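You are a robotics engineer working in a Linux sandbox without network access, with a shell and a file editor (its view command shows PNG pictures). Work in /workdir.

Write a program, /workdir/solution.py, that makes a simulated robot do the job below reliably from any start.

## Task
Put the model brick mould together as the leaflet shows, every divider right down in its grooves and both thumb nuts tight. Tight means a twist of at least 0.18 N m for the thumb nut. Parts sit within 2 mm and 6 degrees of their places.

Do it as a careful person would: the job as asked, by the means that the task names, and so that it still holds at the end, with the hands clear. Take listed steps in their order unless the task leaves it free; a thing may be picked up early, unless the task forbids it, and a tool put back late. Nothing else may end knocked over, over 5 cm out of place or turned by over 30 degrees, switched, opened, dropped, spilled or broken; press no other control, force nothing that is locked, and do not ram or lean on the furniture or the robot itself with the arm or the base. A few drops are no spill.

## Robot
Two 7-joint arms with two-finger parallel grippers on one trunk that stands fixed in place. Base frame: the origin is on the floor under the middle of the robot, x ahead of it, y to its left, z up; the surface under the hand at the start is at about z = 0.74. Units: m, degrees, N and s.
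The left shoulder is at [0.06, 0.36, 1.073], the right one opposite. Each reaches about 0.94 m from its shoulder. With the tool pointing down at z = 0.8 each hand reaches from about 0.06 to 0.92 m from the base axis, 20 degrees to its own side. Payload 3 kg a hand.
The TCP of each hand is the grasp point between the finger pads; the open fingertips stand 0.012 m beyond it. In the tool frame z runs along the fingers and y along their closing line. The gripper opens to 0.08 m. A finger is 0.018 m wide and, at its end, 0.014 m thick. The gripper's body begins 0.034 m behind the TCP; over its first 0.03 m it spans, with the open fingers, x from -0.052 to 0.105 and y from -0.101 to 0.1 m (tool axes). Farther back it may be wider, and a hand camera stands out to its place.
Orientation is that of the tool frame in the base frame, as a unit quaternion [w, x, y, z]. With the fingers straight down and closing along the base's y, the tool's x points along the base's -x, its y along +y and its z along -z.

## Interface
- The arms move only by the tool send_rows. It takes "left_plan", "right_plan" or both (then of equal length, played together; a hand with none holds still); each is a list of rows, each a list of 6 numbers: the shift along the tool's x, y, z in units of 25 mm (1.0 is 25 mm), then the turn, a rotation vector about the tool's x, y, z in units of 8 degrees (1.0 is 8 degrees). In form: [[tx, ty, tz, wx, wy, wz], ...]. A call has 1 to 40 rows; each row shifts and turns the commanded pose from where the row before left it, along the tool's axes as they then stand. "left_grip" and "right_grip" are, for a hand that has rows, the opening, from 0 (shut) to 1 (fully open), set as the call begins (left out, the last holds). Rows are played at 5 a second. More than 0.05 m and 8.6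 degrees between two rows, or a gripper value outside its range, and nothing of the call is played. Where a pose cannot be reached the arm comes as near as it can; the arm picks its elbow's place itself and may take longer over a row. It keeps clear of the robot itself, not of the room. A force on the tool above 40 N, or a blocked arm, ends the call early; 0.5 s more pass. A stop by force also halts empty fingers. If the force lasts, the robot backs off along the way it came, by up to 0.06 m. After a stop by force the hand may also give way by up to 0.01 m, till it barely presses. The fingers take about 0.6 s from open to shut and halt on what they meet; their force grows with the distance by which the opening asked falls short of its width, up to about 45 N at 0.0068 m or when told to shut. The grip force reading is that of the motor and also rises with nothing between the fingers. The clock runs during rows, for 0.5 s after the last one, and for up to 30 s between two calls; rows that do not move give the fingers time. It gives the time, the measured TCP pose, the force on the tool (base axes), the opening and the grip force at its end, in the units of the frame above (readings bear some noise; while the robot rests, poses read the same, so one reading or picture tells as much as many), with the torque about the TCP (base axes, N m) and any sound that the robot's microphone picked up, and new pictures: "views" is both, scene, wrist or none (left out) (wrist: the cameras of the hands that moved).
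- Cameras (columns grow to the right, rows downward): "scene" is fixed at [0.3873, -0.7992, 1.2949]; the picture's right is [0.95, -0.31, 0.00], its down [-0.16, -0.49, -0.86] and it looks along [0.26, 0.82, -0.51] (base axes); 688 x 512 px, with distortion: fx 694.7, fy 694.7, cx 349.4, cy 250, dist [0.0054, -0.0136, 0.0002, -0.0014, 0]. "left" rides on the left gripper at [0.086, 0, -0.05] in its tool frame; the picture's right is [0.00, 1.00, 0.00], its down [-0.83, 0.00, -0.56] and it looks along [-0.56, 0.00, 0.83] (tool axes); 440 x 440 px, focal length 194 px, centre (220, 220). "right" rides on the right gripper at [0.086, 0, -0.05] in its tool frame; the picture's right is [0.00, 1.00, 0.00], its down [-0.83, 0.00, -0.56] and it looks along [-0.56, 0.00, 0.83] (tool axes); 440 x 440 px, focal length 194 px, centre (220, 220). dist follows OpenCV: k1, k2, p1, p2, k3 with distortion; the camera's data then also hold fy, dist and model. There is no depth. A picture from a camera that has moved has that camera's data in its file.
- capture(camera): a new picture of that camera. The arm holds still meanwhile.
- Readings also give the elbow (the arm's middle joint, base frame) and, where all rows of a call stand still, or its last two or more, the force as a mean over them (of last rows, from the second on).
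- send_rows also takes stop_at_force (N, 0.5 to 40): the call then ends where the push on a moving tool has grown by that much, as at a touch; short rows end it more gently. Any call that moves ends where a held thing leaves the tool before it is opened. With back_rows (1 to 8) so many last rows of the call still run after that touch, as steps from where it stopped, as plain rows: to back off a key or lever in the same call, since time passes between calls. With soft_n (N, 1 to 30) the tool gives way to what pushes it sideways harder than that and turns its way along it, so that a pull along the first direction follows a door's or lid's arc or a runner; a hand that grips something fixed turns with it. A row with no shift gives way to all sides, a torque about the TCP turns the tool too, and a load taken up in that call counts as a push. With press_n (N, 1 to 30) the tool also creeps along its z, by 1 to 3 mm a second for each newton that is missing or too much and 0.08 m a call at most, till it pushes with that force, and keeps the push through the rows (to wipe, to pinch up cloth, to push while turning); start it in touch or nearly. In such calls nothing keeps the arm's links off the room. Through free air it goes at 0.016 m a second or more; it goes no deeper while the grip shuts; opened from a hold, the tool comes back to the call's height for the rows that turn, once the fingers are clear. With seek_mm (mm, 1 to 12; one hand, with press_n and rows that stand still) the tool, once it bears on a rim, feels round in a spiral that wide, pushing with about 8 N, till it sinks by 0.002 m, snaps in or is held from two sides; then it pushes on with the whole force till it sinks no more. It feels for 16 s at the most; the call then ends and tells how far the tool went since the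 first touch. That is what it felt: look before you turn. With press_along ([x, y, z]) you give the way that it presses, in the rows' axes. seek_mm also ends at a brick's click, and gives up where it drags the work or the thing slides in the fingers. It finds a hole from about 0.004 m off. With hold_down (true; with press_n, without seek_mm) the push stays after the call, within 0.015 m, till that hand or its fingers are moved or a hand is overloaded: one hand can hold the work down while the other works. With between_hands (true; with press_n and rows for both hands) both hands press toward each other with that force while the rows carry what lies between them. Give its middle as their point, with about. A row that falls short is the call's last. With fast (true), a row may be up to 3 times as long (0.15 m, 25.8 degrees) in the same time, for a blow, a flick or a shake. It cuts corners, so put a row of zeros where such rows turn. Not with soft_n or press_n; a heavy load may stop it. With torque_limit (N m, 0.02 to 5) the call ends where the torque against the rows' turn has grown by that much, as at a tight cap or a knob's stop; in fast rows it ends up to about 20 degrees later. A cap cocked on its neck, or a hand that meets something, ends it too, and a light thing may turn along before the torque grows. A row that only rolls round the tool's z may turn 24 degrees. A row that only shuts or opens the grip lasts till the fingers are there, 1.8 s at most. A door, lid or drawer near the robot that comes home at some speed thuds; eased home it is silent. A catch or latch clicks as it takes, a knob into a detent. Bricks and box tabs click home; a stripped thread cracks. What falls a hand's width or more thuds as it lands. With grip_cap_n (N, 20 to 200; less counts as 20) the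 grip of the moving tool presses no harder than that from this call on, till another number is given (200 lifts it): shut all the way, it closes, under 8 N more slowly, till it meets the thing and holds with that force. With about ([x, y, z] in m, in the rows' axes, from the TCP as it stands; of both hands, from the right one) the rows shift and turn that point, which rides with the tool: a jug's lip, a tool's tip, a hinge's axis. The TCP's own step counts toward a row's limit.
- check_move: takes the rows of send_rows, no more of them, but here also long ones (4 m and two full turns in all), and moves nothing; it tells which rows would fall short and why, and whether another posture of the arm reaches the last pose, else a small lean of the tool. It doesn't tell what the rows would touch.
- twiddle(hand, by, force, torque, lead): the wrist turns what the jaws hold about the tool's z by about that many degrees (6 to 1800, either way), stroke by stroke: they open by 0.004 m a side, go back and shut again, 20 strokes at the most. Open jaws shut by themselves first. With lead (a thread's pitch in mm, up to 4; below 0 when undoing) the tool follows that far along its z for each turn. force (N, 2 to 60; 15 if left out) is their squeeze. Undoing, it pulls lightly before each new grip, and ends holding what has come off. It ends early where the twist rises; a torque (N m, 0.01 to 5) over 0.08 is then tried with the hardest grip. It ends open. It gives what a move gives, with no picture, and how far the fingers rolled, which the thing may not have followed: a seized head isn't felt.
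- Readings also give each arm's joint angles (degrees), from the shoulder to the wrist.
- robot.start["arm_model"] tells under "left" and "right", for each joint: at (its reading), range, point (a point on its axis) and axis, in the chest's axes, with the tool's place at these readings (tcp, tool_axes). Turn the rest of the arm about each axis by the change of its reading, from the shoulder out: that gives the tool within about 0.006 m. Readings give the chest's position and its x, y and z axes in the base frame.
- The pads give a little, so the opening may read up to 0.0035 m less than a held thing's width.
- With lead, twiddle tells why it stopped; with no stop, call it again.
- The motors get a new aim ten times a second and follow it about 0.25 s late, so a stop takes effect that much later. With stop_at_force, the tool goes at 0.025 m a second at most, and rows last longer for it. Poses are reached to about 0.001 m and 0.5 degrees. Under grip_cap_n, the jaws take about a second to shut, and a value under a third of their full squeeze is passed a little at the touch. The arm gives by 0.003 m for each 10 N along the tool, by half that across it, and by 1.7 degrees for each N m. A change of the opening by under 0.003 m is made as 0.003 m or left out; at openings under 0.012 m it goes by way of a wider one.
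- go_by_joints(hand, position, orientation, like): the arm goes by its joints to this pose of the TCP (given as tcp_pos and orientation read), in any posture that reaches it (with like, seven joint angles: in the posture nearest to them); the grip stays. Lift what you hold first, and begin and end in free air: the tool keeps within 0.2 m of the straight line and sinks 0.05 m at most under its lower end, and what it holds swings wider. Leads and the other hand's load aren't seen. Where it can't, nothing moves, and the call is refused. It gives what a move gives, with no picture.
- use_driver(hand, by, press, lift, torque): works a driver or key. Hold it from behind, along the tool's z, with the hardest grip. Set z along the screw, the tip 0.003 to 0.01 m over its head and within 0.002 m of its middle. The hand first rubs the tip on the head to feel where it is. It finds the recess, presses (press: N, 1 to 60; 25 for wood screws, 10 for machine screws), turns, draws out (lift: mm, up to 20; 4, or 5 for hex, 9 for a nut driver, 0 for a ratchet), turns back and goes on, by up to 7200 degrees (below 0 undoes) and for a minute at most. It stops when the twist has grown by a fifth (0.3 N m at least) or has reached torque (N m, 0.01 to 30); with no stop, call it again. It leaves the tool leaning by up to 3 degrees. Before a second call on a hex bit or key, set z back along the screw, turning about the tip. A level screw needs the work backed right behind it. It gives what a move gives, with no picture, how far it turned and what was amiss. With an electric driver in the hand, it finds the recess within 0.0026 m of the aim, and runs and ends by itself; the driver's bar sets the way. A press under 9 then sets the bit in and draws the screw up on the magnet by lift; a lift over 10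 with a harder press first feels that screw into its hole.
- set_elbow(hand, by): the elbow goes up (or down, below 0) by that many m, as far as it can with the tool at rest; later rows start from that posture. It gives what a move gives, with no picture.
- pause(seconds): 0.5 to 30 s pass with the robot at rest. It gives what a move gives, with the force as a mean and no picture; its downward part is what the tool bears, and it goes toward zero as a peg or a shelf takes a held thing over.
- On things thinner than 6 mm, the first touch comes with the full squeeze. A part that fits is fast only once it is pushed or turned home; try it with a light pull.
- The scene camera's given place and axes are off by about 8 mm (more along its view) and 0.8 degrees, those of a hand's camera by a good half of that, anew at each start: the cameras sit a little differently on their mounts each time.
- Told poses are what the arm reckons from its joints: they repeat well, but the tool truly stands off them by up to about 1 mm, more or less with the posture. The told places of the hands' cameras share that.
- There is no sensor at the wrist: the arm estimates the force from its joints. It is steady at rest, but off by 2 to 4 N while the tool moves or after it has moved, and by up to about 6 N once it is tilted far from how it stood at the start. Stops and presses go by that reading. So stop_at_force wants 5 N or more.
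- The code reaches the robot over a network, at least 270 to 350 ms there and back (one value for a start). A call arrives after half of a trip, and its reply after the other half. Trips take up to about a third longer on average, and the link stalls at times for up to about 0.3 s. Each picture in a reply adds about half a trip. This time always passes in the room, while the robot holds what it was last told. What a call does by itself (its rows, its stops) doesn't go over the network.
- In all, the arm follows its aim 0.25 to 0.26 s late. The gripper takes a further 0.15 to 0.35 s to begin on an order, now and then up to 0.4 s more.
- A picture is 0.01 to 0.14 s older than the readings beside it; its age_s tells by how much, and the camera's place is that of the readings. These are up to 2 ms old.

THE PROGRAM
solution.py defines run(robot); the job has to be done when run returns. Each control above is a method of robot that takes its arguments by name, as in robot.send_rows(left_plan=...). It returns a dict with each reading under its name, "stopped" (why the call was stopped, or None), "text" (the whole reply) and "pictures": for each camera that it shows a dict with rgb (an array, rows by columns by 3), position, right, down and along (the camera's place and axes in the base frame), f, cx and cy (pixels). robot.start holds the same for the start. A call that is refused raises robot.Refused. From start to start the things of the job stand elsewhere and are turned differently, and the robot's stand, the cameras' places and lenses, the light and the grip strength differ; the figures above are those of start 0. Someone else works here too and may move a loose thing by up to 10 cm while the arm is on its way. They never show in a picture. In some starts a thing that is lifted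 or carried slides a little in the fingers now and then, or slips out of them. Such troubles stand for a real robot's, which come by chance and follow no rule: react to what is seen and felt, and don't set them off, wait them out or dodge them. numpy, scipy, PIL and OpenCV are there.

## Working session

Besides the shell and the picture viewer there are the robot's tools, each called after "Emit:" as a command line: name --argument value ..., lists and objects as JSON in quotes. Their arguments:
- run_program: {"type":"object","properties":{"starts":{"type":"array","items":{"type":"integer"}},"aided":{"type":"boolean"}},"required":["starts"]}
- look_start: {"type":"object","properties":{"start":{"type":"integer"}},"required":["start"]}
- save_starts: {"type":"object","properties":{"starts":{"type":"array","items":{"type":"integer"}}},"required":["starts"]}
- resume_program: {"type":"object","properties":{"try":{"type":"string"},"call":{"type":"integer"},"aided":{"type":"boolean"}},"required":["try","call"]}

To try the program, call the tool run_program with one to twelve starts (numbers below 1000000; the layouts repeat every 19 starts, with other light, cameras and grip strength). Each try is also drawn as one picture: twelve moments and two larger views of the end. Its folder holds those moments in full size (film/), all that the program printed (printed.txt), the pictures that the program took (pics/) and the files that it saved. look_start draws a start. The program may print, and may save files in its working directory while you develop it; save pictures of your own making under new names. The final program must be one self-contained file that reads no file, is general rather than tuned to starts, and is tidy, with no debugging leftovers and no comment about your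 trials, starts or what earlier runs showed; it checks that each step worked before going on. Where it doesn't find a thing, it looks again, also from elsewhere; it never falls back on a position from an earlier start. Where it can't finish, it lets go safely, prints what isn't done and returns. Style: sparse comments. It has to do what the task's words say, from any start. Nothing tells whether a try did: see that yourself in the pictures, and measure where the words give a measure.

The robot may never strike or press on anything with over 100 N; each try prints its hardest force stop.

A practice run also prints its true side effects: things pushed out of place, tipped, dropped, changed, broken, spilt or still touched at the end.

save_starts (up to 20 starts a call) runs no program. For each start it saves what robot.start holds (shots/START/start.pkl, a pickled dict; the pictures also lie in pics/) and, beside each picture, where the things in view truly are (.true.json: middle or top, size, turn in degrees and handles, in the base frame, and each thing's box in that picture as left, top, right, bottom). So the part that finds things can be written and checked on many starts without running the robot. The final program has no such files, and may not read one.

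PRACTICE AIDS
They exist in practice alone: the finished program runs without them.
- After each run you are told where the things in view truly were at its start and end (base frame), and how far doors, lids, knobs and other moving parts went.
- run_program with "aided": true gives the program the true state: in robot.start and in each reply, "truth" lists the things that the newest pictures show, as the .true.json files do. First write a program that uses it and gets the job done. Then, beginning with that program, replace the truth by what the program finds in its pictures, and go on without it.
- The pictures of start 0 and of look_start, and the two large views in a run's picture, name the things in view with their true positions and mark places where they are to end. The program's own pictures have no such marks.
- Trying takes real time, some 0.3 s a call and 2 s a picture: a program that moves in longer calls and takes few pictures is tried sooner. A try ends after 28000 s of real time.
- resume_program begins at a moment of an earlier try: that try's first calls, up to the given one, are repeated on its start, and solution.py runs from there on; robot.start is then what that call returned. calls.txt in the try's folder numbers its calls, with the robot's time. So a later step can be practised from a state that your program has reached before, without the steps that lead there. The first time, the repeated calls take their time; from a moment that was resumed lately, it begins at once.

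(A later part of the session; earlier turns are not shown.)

View /workdir/m1.png

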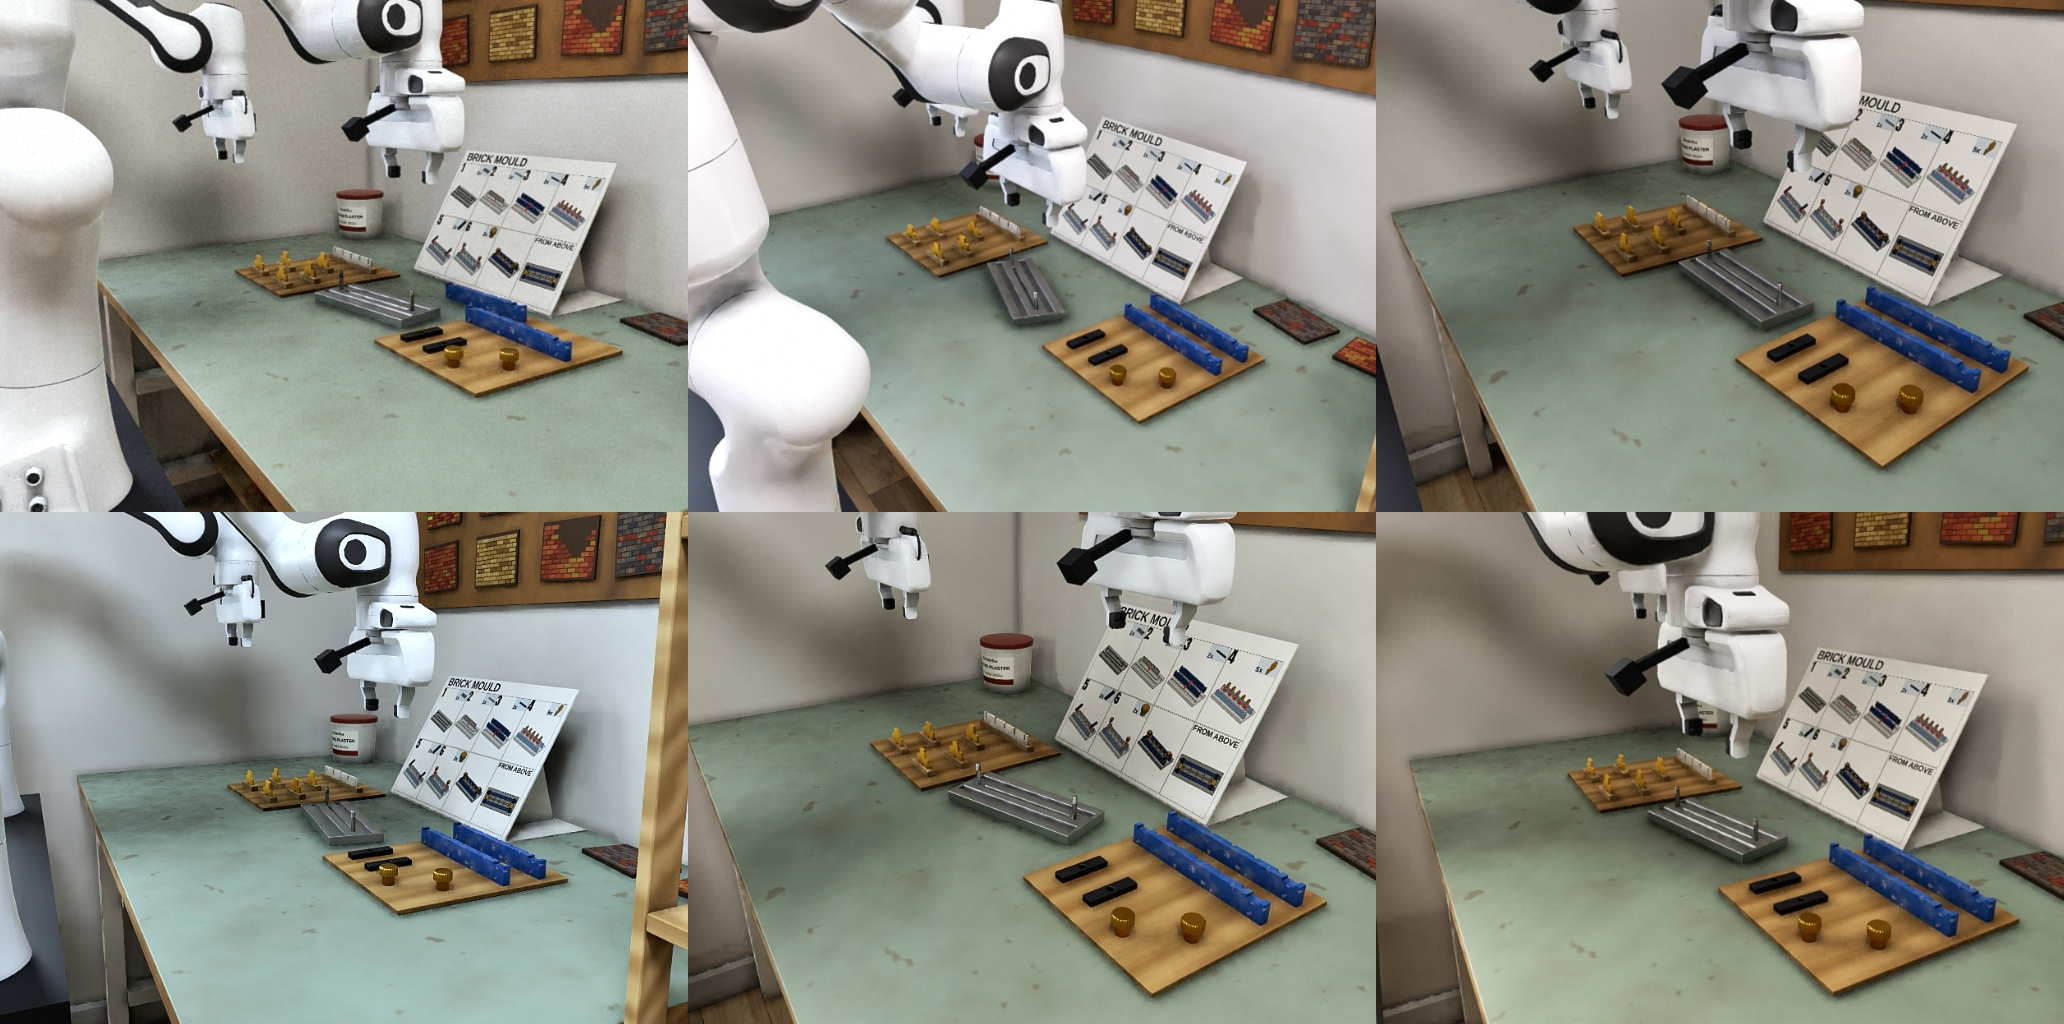

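```bash
cd /workdir; cat > tab.py <<'E'
import json,pickle,numpy as np,sys
def load(s):
    T={}
    for c in ['scene','left','right']:
        for t in json.load(open(f'shots/{s}/pics/000_{c}.true.json'))['things']:
            T[(t['name'],tuple(t['centre']))]=t
    return [T[k] for k in sorted(T)]
if __name__=='__main__':
  for s in range(19):
    T=load(s)
    g=lambda n:[t for t in T if t['name']==n]
    o=f'{s}: '
    for n in ['mould plate','clamp parts board','divider parts board']:
        for t in g(n): o+=f"{n[:5]} {t['centre'][:2]} {t['yaw']} z{t['foot_top_z'][0]}| "
    print(o,len(T))
    o='     '
    for n,b in [('side rail','clamp parts board'),('clamp bar','clamp parts board'),('thumb nut','clamp parts board'),('mould divider','divider parts board'),('slotted spine','divider parts board')]:
        B=g(b)[0];a=np.radians(B['yaw']);R=np.array([[np.cos(a),np.sin(a)],[-np.sin(a),np.cos(a)]])
        o+=n[-4:]+':'
        for t in g(n):
            p=R@(np.array(t['centre'][:2])-B['centre'][:2])*1000
            o+=f"({p[0]:.0f},{p[1]:.0f}" + (f",y{t['yaw']-B['yaw']:.0f},t{t['tilt']}" if t['yaw']!=B['yaw'] or t['tilt'] else '')+')'
    print(o)
E
python3 tab.py
```

```text
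0: mould [0.695, 0.023] -115.0 z0.74| clamp [0.709, -0.263] -92.0 z0.74| divid [0.681, 0.318] -98.0 z0.74|  15
     rail:(-0,40)(-1,105) bar:(-29,-75)(-89,-76) nut:(36,-110)(85,-50)ider:(62,-109)(-58,-111)(61,-45)(-59,-46)(0,20)pine:(-0,95)
1: mould [0.722, -0.024] -97.0 z0.74| clamp [0.763, -0.317] -91.0 z0.74| divid [0.736, 0.265] -94.0 z0.74|  15
     rail:(0,40)(0,105) bar:(-30,-75)(-90,-75) nut:(35,-109)(85,-50)ider:(61,-110)(-59,-110)(60,-45)(-60,-45)(-0,20)pine:(-1,94)
2: mould [0.661, 0.005] -78.0 z0.74| clamp [0.708, -0.278] -89.0 z0.74| divid [0.68, 0.293] -89.0 z0.74|  15
     rail:(-0,40)(-157,113,y-4,t3) bar:(-90,-74)(-30,-74) nut:(35,-110)(85,-49)ider:(-60,-110)(60,-110)(-60,-45)(60,-45)(0,20)pine:(1,95)
3: mould [0.66, 0.075] -110.0 z0.74| clamp [0.715, -0.236] -91.0 z0.74| divid [0.695, 0.358] -89.0 z0.74|  15
     rail:(0,40)(0,105) bar:(-30,-75)(-90,-75) nut:(35,-109)(85,-50)ider:(-60,-110)(60,-110)(-60,-45)(60,-45)(0,20)pine:(-0,95)
4: mould [0.679, 0.065] -90.0 z0.74| clamp [0.709, -0.21] -86.0 z0.74| divid [0.685, 0.335] -92.0 z0.74|  15
     rail:(1,40)(1,104) bar:(-90,-75)(-30,-75) nut:(34,-111)(85,-51)ider:(60,-110)(-60,-109)(60,-45)(-59,-44)(0,20)pine:(1,95)
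5: mould [0.67, -0.028] -100.0 z0.74| clamp [0.71, -0.32] -90.0 z0.74| divid [0.714, 0.262] -88.0 z0.74|  15
     rail:(0,40)(0,105) bar:(-30,-75)(-90,-75) nut:(35,-110)(85,-50)ider:(-61,-110)(59,-111)(-60,-45)(60,-46)(1,19)pine:(1,94)
6: mould [0.67, 0.072] -70.0 z0.74| clamp [0.71, -0.22] -90.0 z0.74| divid [0.7, 0.346] -89.0 z0.74|  15
     rail:(0,40)(0,105) bar:(-30,-75)(-90,-75) nut:(35,-110)(85,-50)ider:(-61,-110)(59,-110)(-61,-45)(59,-45)(-1,20)pine:(1,95)
7: mould [0.666, -0.028] -77.0 z0.74| clamp [0.715, -0.335] -91.0 z0.74| divid [0.678, 0.263] -93.0 z0.74|  15
     rail:(0,40)(0,105) bar:(-30,-75)(-90,-75) nut:(35,-109)(85,-50)ider:(61,-109)(-59,-109)(60,-44)(-60,-45)(-0,20)pine:(0,95)
8: mould [0.715, 0.051] -97.0 z0.74| clamp [0.76, -0.22] -90.0 z0.74| divid [0.729, 0.344] -90.0 z0.74|  15
     rail:(0,40)(18,115,y-5,t0) bar:(-30,-75)(-90,-75) nut:(35,-110)(85,-50)ider:(-60,-111)(60,-110)(-60,-46)(60,-45)(0,20)pine:(0,95)
9: mould [0.689, 0.1] -100.0 z0.74| clamp [0.714, -0.169] -90.0 z0.74| divid [0.699, 0.395] -92.0 z0.74|  15
     rail:(0,40)(1,105) bar:(-31,-75)(-91,-74) nut:(34,-110)(84,-51)ider:(60,-110)(-60,-110)(60,-45)(-60,-45)(-1,20)pine:(-0,95)
10: mould [0.678, 0.101] -101.0 z0.74| clamp [0.708, -0.178] -85.0 z0.74| divid [0.692, 0.393] -98.0 z0.74|  15
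     rail:(0,39)(1,104) bar:(-90,-74)(-31,-76) nut:(35,-110)(85,-52)ider:(60,-111)(-60,-110)(60,-45)(-60,-46)(-1,19)pine:(-0,95)
11: mould [0.726, 0.104] -92.0 z0.74| clamp [0.763, -0.178] -91.0 z0.74| divid [0.751, 0.401] -93.0 z0.74|  15
     rail:(0,40)(0,105) bar:(-31,-75)(-91,-75) nut:(35,-110)(85,-51)ider:(60,-109)(-60,-109)(60,-45)(-60,-44)(-0,20)pine:(0,95)
12: mould [0.669, 0.084] -92.0 z0.74| clamp [0.707, -0.202] -86.0 z0.74| divid [0.708, 0.354] -88.0 z0.74|  15
     rail:(-0,40)(-1,105) bar:(-89,-75)(-29,-75) nut:(35,-110)(85,-50)ider:(-61,-110)(59,-110)(-61,-45)(59,-45)(-0,20)pine:(0,95)
13: mould [0.726, 0.126] -93.0 z0.74| clamp [0.76, -0.181] -88.0 z0.74|  14Traceback (most recent call last):
  File "/workdir/tab.py", line 18, in <module>
    B=g(b)[0];a=np.radians(B['yaw']);R=np.array([[np.cos(a),np.sin(a)],[-np.sin(a),np.cos(a)]])
      ~~~~^^^
IndexError: list index out of range
```

```bash
cd /workdir; sed -i "s/        B=g(b)\[0\];/        if not g(b): o+=str([t['centre'] for t in g(n)]); continue\n        B=g(b)[0];/" tab.py; python3 tab.py | tail -12; python3 -c "
from PIL import Image
im=Image.open('shots/6/pics/000_scene.png').crop((360,80,620,320)).resize((1300,1200),Image.LANCZOS); im.save('m1.png')"
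```

```text
13: mould [0.726, 0.126] -93.0 z0.74| clamp [0.76, -0.181] -88.0 z0.74|  14
     rail:(0,40)(1,105) bar:(-90,-75)(-30,-75) nut:(35,-110)(85,-50)[[0.626, 0.359, 0.769], [0.64, 0.478, 0.769], [0.691, 0.351, 0.769], [0.705, 0.47, 0.769], [0.762, 0.403, 0.769]][[0.837, 0.394, 0.764]]
14: mould [0.656, 0.068] -113.0 z0.74| clamp [0.71, -0.22] -90.0 z0.74| divid [0.692, 0.361] -93.0 z0.74|  15
     rail:(0,40)(0,105) bar:(-30,-75)(-90,-75) nut:(35,-110)(85,-50)ider:(59,-111)(-61,-110)(59,-46)(-61,-45)(-0,20)pine:(0,94)
15: mould [0.663, 0.055] -78.0 z0.74| clamp [0.712, -0.222] -91.0 z0.74| divid [0.715, 0.365] -91.0 z0.74|  15
     rail:(0,40)(1,105) bar:(-30,-75)(-90,-75) nut:(35,-110)(85,-51)ider:(60,-110)(-60,-110)(60,-45)(-60,-45)(-0,20)pine:(0,95)
16: mould [0.674, 0.108] -75.0 z0.74| clamp [0.71, -0.17] -90.0 z0.74| divid [0.707, 0.403] -95.0 z0.74|  15
     rail:(0,40)(0,105) bar:(-30,-75)(-90,-75) nut:(35,-110)(85,-50)ider:(59,-110)(-61,-110)(59,-45)(-60,-44)(-1,20)pine:(-0,95)
17: mould [0.691, -0.029] -122.0 z0.74| clamp [0.715, -0.32] -89.0 z0.74| divid [0.698, 0.249] -87.0 z0.74|  16
     rail:(1,40)(1,105) bar:(-90,-74)(-30,-74) nut:(35,-110)(85,-49)ider:(-61,-109)(59,-110)(-60,-44)(60,-45)(0,20)pine:(1,95)
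18: mould [0.672, 0.149] -93.0 z0.74| clamp [0.71, -0.12] -90.0 z0.74| divid [0.68, 0.444] -90.0 z0.74|  15
     rail:(0,40)(0,105) bar:(-30,-75)(-90,-75) nut:(35,-110)(85,-50)ider:(59,-111)(-61,-110)(60,-46)(-60,-45)(0,20)pine:(1,95)
```

View /workdir/m1.png

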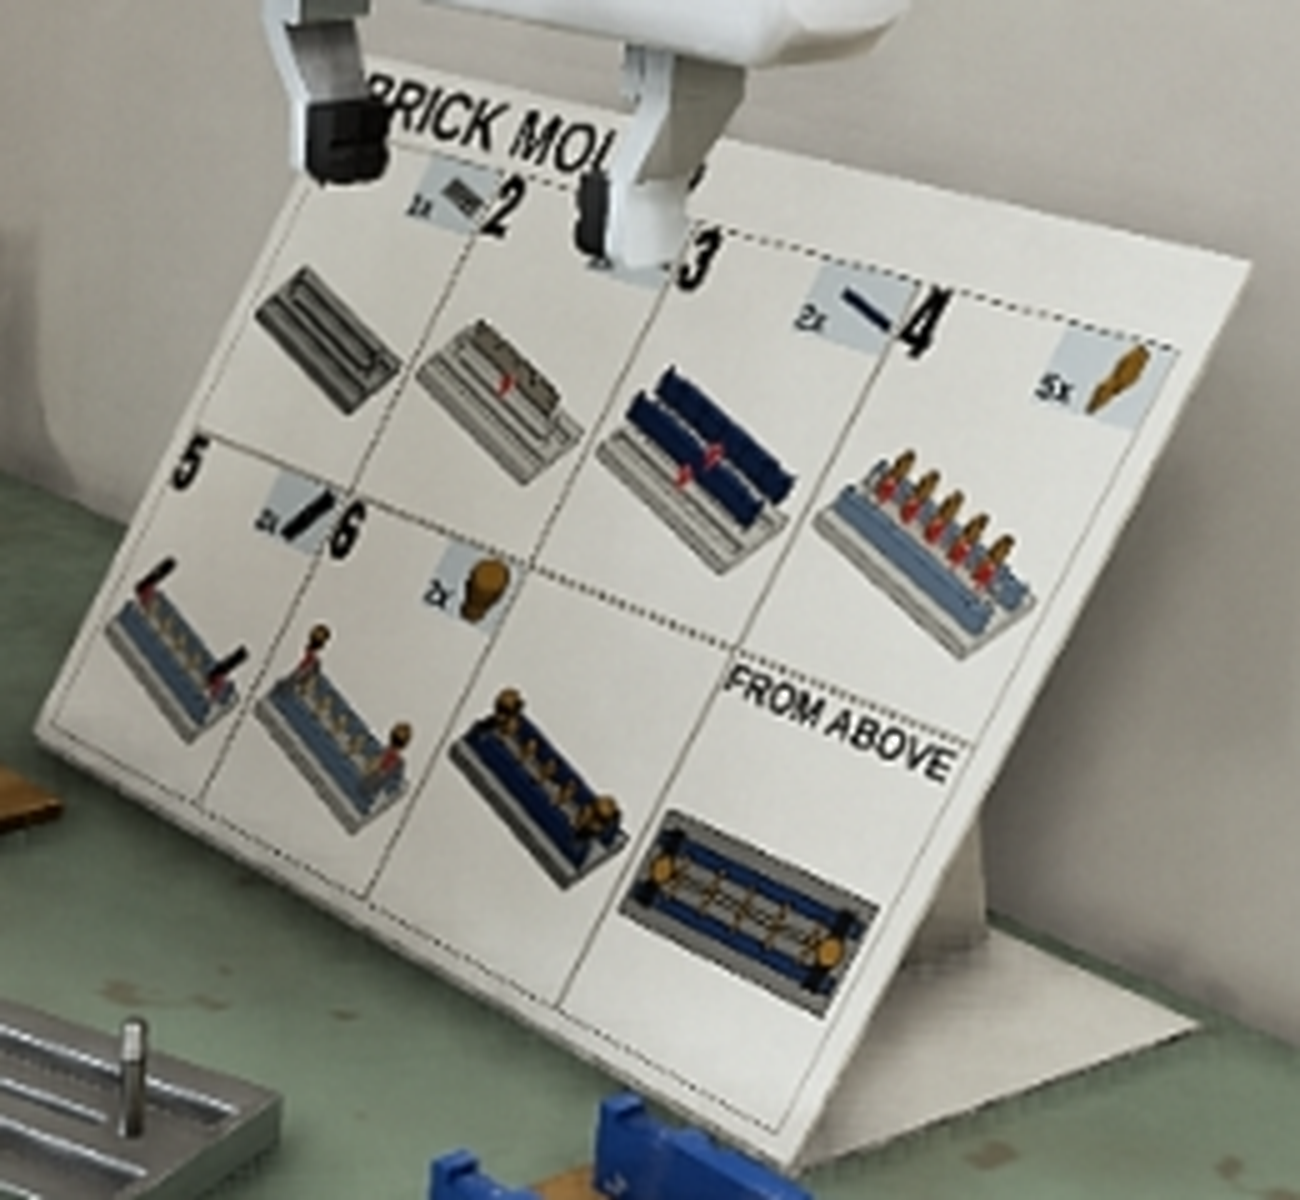

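```bash
cd /workdir; mkdir -p dev; cat > dev/base.py <<'E'
import numpy as np, pickle, cv2
from scipy.spatial.transform import Rotation as Rot

def quat(q): return Rot.from_quat([q[1],q[2],q[3],q[0]]).as_matrix()
def down(yaw, pitch=0, roll=0):
    return Rot.from_euler('z',yaw,degrees=True).as_matrix() @ np.diag([-1.,1,-1]) @ Rot.from_euler('yx',[pitch,roll],degrees=True).as_matrix()

class Bot:
    def __init__(s, robot):
        s.r=robot; s.last=robot.start; s.shots=[]
    def pose(s,h): return np.array(s.last[h+'_tcp_pos']), quat(s.last[h+'_orientation'])
    def rows(s,p0,R0,p1,R1,step=0.04,turn=8):
        w=Rot.from_matrix(R0.T@R1).as_rotvec()
        n=int(max(1,np.ceil(np.linalg.norm(p1-p0)/step),np.ceil(np.degrees(np.linalg.norm(w))/turn)))
        out=[];R=R0
        for i in range(n):
            out.append(list(R.T@(p1-p0)/n/0.025)+list(np.degrees(w)/n/8))
            R=R@Rot.from_rotvec(w/n).as_matrix()
        return [[float(v) for v in r] for r in out]
    def go(s,h,p,R=None,step=0.04,**k):
        p0,R0=s.pose(h)
        if R is None: R=R0
        rows=s.rows(p0,R0,np.array(p,float),R,step)
        if 'grip' in k: k[h+'_grip']=k.pop('grip')
        for i in range(0,len(rows),40):
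            s.last=s.r.send_rows(**{h+'_plan':rows[i:i+40]},**k)
        q,Q=s.pose(h)
        print(h,'go',np.round(p,4),'err',np.round((q-p)*1000,1),np.round(np.degrees(Rot.from_matrix(Q@R.T).as_rotvec()),2),'F',s.last[h+'_ft_force'],s.last['stopped'],'t',s.last['time'],s.last[h+'_joint angles'])
        return s.last
    def shot(s,h,tag=''):
        r=s.r.capture(camera=h)
        d={k:v for k,v in r.items()}
        d['tag']=tag; d['hand']=h
        s.shots.append(d); return r
    def save(s,name='shots.pkl'):
        pickle.dump(s.shots,open(name,'wb'))
E
cat > dev/e1.py <<'E'
def run(robot):
    import os
    print(os.getcwd(), robot.start.keys())
    b=Bot(robot)
    T=robot.start['truth']; print(T)
    T=T if isinstance(T,list) else T['things']
    g=lambda n:[t for t in T if t['name']==n]
    P=np.array(g('mould plate')[0]['centre']); 
    def look(h,target,yaw,dist,pitch=0,tag=''):
        R=down(yaw,pitch)
        al=R@np.array([-0.5615,0,0.8275])
        p=np.array(target)-al*dist-R@np.array([0.086,0,-0.05])
        b.go(h,p,R); r=b.shot(h,tag); return r
    r=look('right',[P[0],P[1],0.755],0,0.2,tag='plate')
    print(r['text'],r.keys())
    look('right',[P[0],P[1],0.755],0,0.16,-30,tag='plate')
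    look('right',[P[0],P[1]-0.08,0.755],0,0.11,-25,tag='plate')
    look('right',[P[0],P[1]-0.04,0.755],90,0.17,0,tag='plate')
    C=np.array(g('clamp parts board')[0]['centre'])
    look('right',[C[0]+0.03,C[1],0.755],0,0.2,tag='rails')
    look('right',[C[0]+0.06,C[1],0.755],0,0.15,-30,tag='rails')
    look('right',[C[0]+0.06,C[1]-0.06,0.755],90,0.16,0,tag='rails')
    look('right',[C[0]-0.08,C[1]-0.05,0.755],0,0.15,0,tag='nuts')
    look('right',[C[0]-0.08,C[1]+0.05,0.755],0,0.14,0,tag='bars')
    b.go('right',[0.55,-0.35,1.0],down(0))
    D=np.array(g('divider parts board')[0]['centre'])
    look('left',[D[0],D[1],0.755],0,0.22,tag='div')
    look('left',[D[0]-0.08,D[1]-0.06,0.765],0,0.15,tag='div')
    look('left',[D[0]+0.07,D[1],0.765],0,0.15,tag='spine')
    look('left',[D[0]-0.06,D[1],0.765],-90,0.17,tag='div')
    b.save()
E
cat dev/base.py dev/e1.py > solution.py
```

```text
(no output)
```

Emit:
run_program --starts '[4]' --aided true

```text
start 4: the program ran to its end; ended at 39 s after 27 calls; force stops 0; side effects: none; picture: runs/003_start4/film.png
truly, at the start (base frame, m): mould plate middle [0.679, 0.065, 0.768], turned -90.0 degrees; slotted spine middle [0.78, 0.331, 0.764], turned -92.0 degrees; mould divider middle [0.578, 0.399, 0.769], turned -92.0 degrees; mould divider middle [0.573, 0.279, 0.769], turned -92.0 degrees; mould divider middle [0.643, 0.396, 0.769], turned -92.0 degrees; mould divider middle [0.638, 0.277, 0.769], turned -92.0 degrees; mould divider middle [0.705, 0.334, 0.769], turned -92.0 degrees; side rail middle [0.749, -0.208, 0.762], turned -86.0 degrees; clamp bar middle [0.628, -0.125, 0.752], turned -86.0 degrees; side rail middle [0.813, -0.204, 0.762], turned -86.0 degrees; clamp bar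 middle [0.632, -0.185, 0.752], turned -86.0 degrees; thumb nut middle [0.601, -0.252, 0.761], turned -86.0 degrees; thumb nut middle [0.664, -0.298, 0.761], turned -86.0 degrees; divider parts board middle [0.685, 0.335, 0.75], turned -92.0 degrees; clamp parts board middle [0.709, -0.21, 0.744], turned -86.0 degrees
truly, at the end (base frame, m): mould plate middle [0.679, 0.065, 0.768], turned -90.0 degrees; slotted spine middle [0.78, 0.331, 0.764], turned -92.0 degrees; mould divider middle [0.578, 0.399, 0.769], turned -92.0 degrees; mould divider middle [0.573, 0.279, 0.769], turned -92.0 degrees; mould divider middle [0.643, 0.396, 0.769], turned -92.0 degrees; mould divider middle [0.638, 0.277, 0.769], turned -92.0 degrees; mould divider middle [0.705, 0.334, 0.769], turned -92.0 degrees; side rail middle [0.749, -0.208, 0.762], turned -86.0 degrees; clamp bar middle [0.628, -0.125, 0.752], turned -86.0 degrees; side rail middle [0.813, -0.204, 0.762], turned -86.0 degrees; clamp bar middle [0.632, -0.185, 0.752], turned -86.0 degrees; thumb nut middle [0.601, -0.252, 0.761], turned -86.0 degrees; thumb nut middle [0.664, -0.298, 0.761], turned -86.0 degrees; divider parts board middle [0.685, 0.335, 0.75], turned -92.0 degrees; clamp parts board middle [0.709, -0.21, 0.744], turned -86.0 degrees; mould leaflet middle [0.975, 0.065, 0.873], turned -90.0 degrees
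 0.027], 'yaw': -86.0, 'tilt': 0, 'foot_top_z': [0.748, 0.775]}, {'name': 'divider parts board', 'centre': [0.685, 0.335, 0.75], 'size': [0.25, 0.29, 0.02], 'yaw': -92.0, 'tilt': 0, 'foot_top_z': [0.74, 0.76]}, {'name': 'clamp parts board', 'centre': [0.709, -0.21, 0.744], 'size': [0.25, 0.29, 0.008], 'yaw': -86.0, 'tilt': 0, 'foot_top_z': [0.74, 0.748]}]
right go [0.6527 0.065  0.8705] err [-0.8 -0.2  0.4] [-0.11  0.11 -0.11] F [-1.1, -0.6, 0.6] None t 2.5 [28.3, 45.7, 9.6, 80.7, -8.5, 54.5, 40.2]
taken dict_keys(['stopped', 'text', 'taken', 'truth', 'pictures'])
right go [0.6345 0.065  0.8244] err [ 1.6  0.3 -0. ] [ 0.3  -0.02  0.2 ] F [-0.9, 0.7, 1.5] None t 4.8 [50.3, 43.1, -15.7, 102.3, -34.3, 14.8, 72.5]
right go [ 0.6836 -0.015   0.8024] err [-1.5  0.5 -0.5] [ 0.14 -0.07 -0.09] F [0.3, 0.9, 1.1] None t 6.7 [35.5, 44.5, -8.1, 102.0, -29.9, 13.8, 58.9]
right go [0.679  0.0155 0.8457] err [ 0.9 -0.6  0.3] [-0.32  0.    0.16] F [-0.7, -2.1, 0.2] None t 10.5 [8.6, 51.5, 30.2, 81.1, -28.9, 55.4, -44.2]
right go [ 0.7127 -0.21    0.8705] err [-0.1 -0.3  0.6] [ 0.   -0.11 -0.34] F [-1.8, 1.8, -0.2] None t 14.2 [-0.4, 35.8, 15.1, 99.1, -12.1, 46.5, 20.5]
right go [ 0.7335 -0.21    0.8201] err [-0.7  0.9  0.1] [-0.17  0.09  0.19] F [-1.0, 1.0, 1.1] None t 16.6 [19.2, 40.1, -10.4, 111.5, -31.4, -0.4, 44.1]
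right go [ 0.769  -0.2738  0.8374] err [ 0.3  0.1 -0.6] [ 0.32 -0.16  0.16] F [-0.8, -0.2, 0.8] None t 20.3 [-21.8, 53.4, 37.4, 84.1, -36.3, 54.9, -64.6]
right go [ 0.6308 -0.26    0.8291] err [-0.5 -0.6  0.2] [-0.23  0.11 -0.69] F [-0.4, 1.9, 1.3] None t 24.1 [-15.4, 29.8, 24.8, 120.0, -21.9, 34.6, 25.5]
right go [ 0.6364 -0.16    0.8208] err [-0.6  0.9 -0. ] [0.11 0.   0.34] F [0.0, -0.5, 1.2] None t 25.9 [-6.2, 35.3, 25.8, 112.8, -24.4, 37.2, 34.8]
right go [ 0.55 -0.35  1.  ] err [ 0.3  0.4 -0.4] [ 0.23 -0.34  0.23] F [0.3, 1.8, -0.6] None t 28.7 [-29.0, -5.4, 29.9, 135.4, 3.8, 49.0, -1.8]
left go [0.6475 0.335  0.887 ] err [0.5 0.2 0.3] [0.   0.   0.11] F [-1.2, 1.1, -0.5] None t 30.3 [2.4, 21.4, 0.0, 118.9, 0.0, 39.7, 2.5]
left go [0.6068 0.275  0.8391] err [-0.1 -0.2 -0.2] [ 0.   -0.11 -0.23] F [-0.6, 0.6, 1.8] None t 32.3 [7.4, 22.5, 1.4, 126.7, -1.2, 30.7, 9.4]
left go [0.7568 0.335  0.8391] err [-1.   0.8 -0.2] [ 0.    0.11 -0.34] F [-3.3, 2.2, 0.0] None t 34.6 [1.7, 42.3, 0.4, 91.2, -0.3, 46.5, 1.9]
left go [0.625  0.3445 0.8557] err [ 0.2 -0.8 -0.3] [-0.16 -0.16  0.32] F [0.8, 1.6, -0.2] None t 38.3 [-16.9, 23.1, 18.2, 124.0, -12.3, 34.3, -79.6]
```

```bash
cd /workdir; ls -R runs/003_start4; head -c 1500 runs/003_start4/printed.txt; cat runs/003_start4/calls.txt | head; cat > dev/mont.py <<'E'
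import sys
from PIL import Image
def mont(files,out,cols=2,scale=2,crop=None):
    ims=[Image.open(f).convert('RGB') for f in files]
    if crop: ims=[i.crop(crop) for i in ims]
    ims=[i.resize((int(i.width*scale),int(i.height*scale)),Image.BICUBIC) for i in ims]
    w=max(i.width for i in ims);h=max(i.height for i in ims)
    W=Image.new('RGB',(w*cols,h*((len(ims)+cols-1)//cols)))
    for k,i in enumerate(ims): W.paste(i,(w*(k%cols),h*(k//cols)))
    W.save(out)
if __name__=='__main__':
    mont(sys.argv[4:],sys.argv[1],int(sys.argv[2]),float(sys.argv[3]))
E
```

```text
runs/003_start4:
calls.txt
film
film.png
pics
printed.txt
shots.pkl
solution.py

runs/003_start4/film:
00_0s.png
01_5s.png
02_5s.png
03_10s.png
04_17s.png
05_17s.png
06_24s.png
07_24s.png
08_30s.png
09_38s.png
10_38s.png
11_39s.png

runs/003_start4/pics:
000_left.json
000_left.png
000_right.json
000_right.png
000_scene.json
000_scene.png
002_right.json
002_right.png
004_right.json
004_right.png
007_right.json
007_right.png
010_right.json
010_right.png
012_right.json
012_right.png
015_right.json
015_right.png
017_right.json
017_right.png
020_right.json
020_right.png
022_right.json
022_right.png
026_left.json
026_left.png
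028_left.json
028_left.png
030_left.json
030_left.png
033_left.json
033_left.png
/workdir/runs/003_start4 dict_keys(['stopped', 'text', 'time', 'left_tcp_pos', 'left_orientation', 'left_ft_force', 'left_torque', 'left_finger_gap', 'left_grip_force', 'left_joint angles', 'left_elbow', 'right_tcp_pos', 'right_orientation', 'right_ft_force', 'right_torque', 'right_finger_gap', 'right_grip_force', 'right_joint angles', 'right_elbow', 'chest position', 'chest axes', 'truth', 'pictures', 'arm_model'])
[{'name': 'mould plate', 'centre': [0.679, 0.065, 0.768], 'size': [0.24, 0.1, 0.055], 'yaw': -90.0, 'tilt': 0, 'foot_top_z': [0.74, 0.795]}, {'name': 'slotted spine', 'centre': [0.78, 0.331, 0.764], 'size': [0.169, 0.004, 0.029], 'yaw': -92.0, 'tilt': 0, 'foot_top_z': [0.75, 0.779]}, {'name': 'mould divider', 'centre': [0.578, 0.399, 0.769], 'size': [0.045, 0.004, 0.039], 'yaw': -92.0, 'tilt': 0, 'foot_top_z': [0.75, 0.789]}, {'name': 'mould divider', 'centre': [0.573, 0.279, 0.769], 'size': [0.045, 0.004, 0.039], 'yaw': -92.0, 'tilt': 0, 'foot_top_z': [0.75, 0.789]}, {'name': 'mould divider', 'centre': [0.643, 0.396, 0.769], 'size': [0.045, 0.004, 0.039], 'yaw': -92.0, 'tilt': 0, 'foot_top_z': [0.75, 0.789]}, {'name': 'mould divider', 'centre': [0.638, 0.277, 0.769], 'size': [0.045, 0.004, 0.039], 'yaw': -92.0, 'tilt': 0, 'foot_top_z': [0.75, 0.789]}, {'name': 'mould divider', 'centre': [0.705, 0.334, 0.769], 'size': [0.045, 0.004, 0.039], 'yaw': -92.0, 'tilt': 0, 'foot_top_z': [0.75, 0.789]}, {'name': 'side rail', 'centre': [0.749, -0.208, 0.762], 'size': [0.2261 2.5 s send_rows
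2 2.8 s capture
3 4.8 s send_rows
4 5.2 s capture
5 6.7 s send_rows
6 7.0 s capture
7 10.5 s send_rows
8 10.8 s capture
9 14.2 s send_rows
10 14.6 s capture
```

```bash
cd /workdir; P=runs/003_start4/pics; python3 dev/mont.py m1.png 2 2 $P/002_right.png $P/004_right.png $P/007_right.png $P/010_right.png;  python3 dev/mont.py m2.png 2 2 $P/012_right.png $P/015_right.png $P/017_right.png $P/020_right.png; python3 dev/mont.py m3.png 2 2 $P/0{26,28,30,33}_left.png
```

```text
(no output)
```

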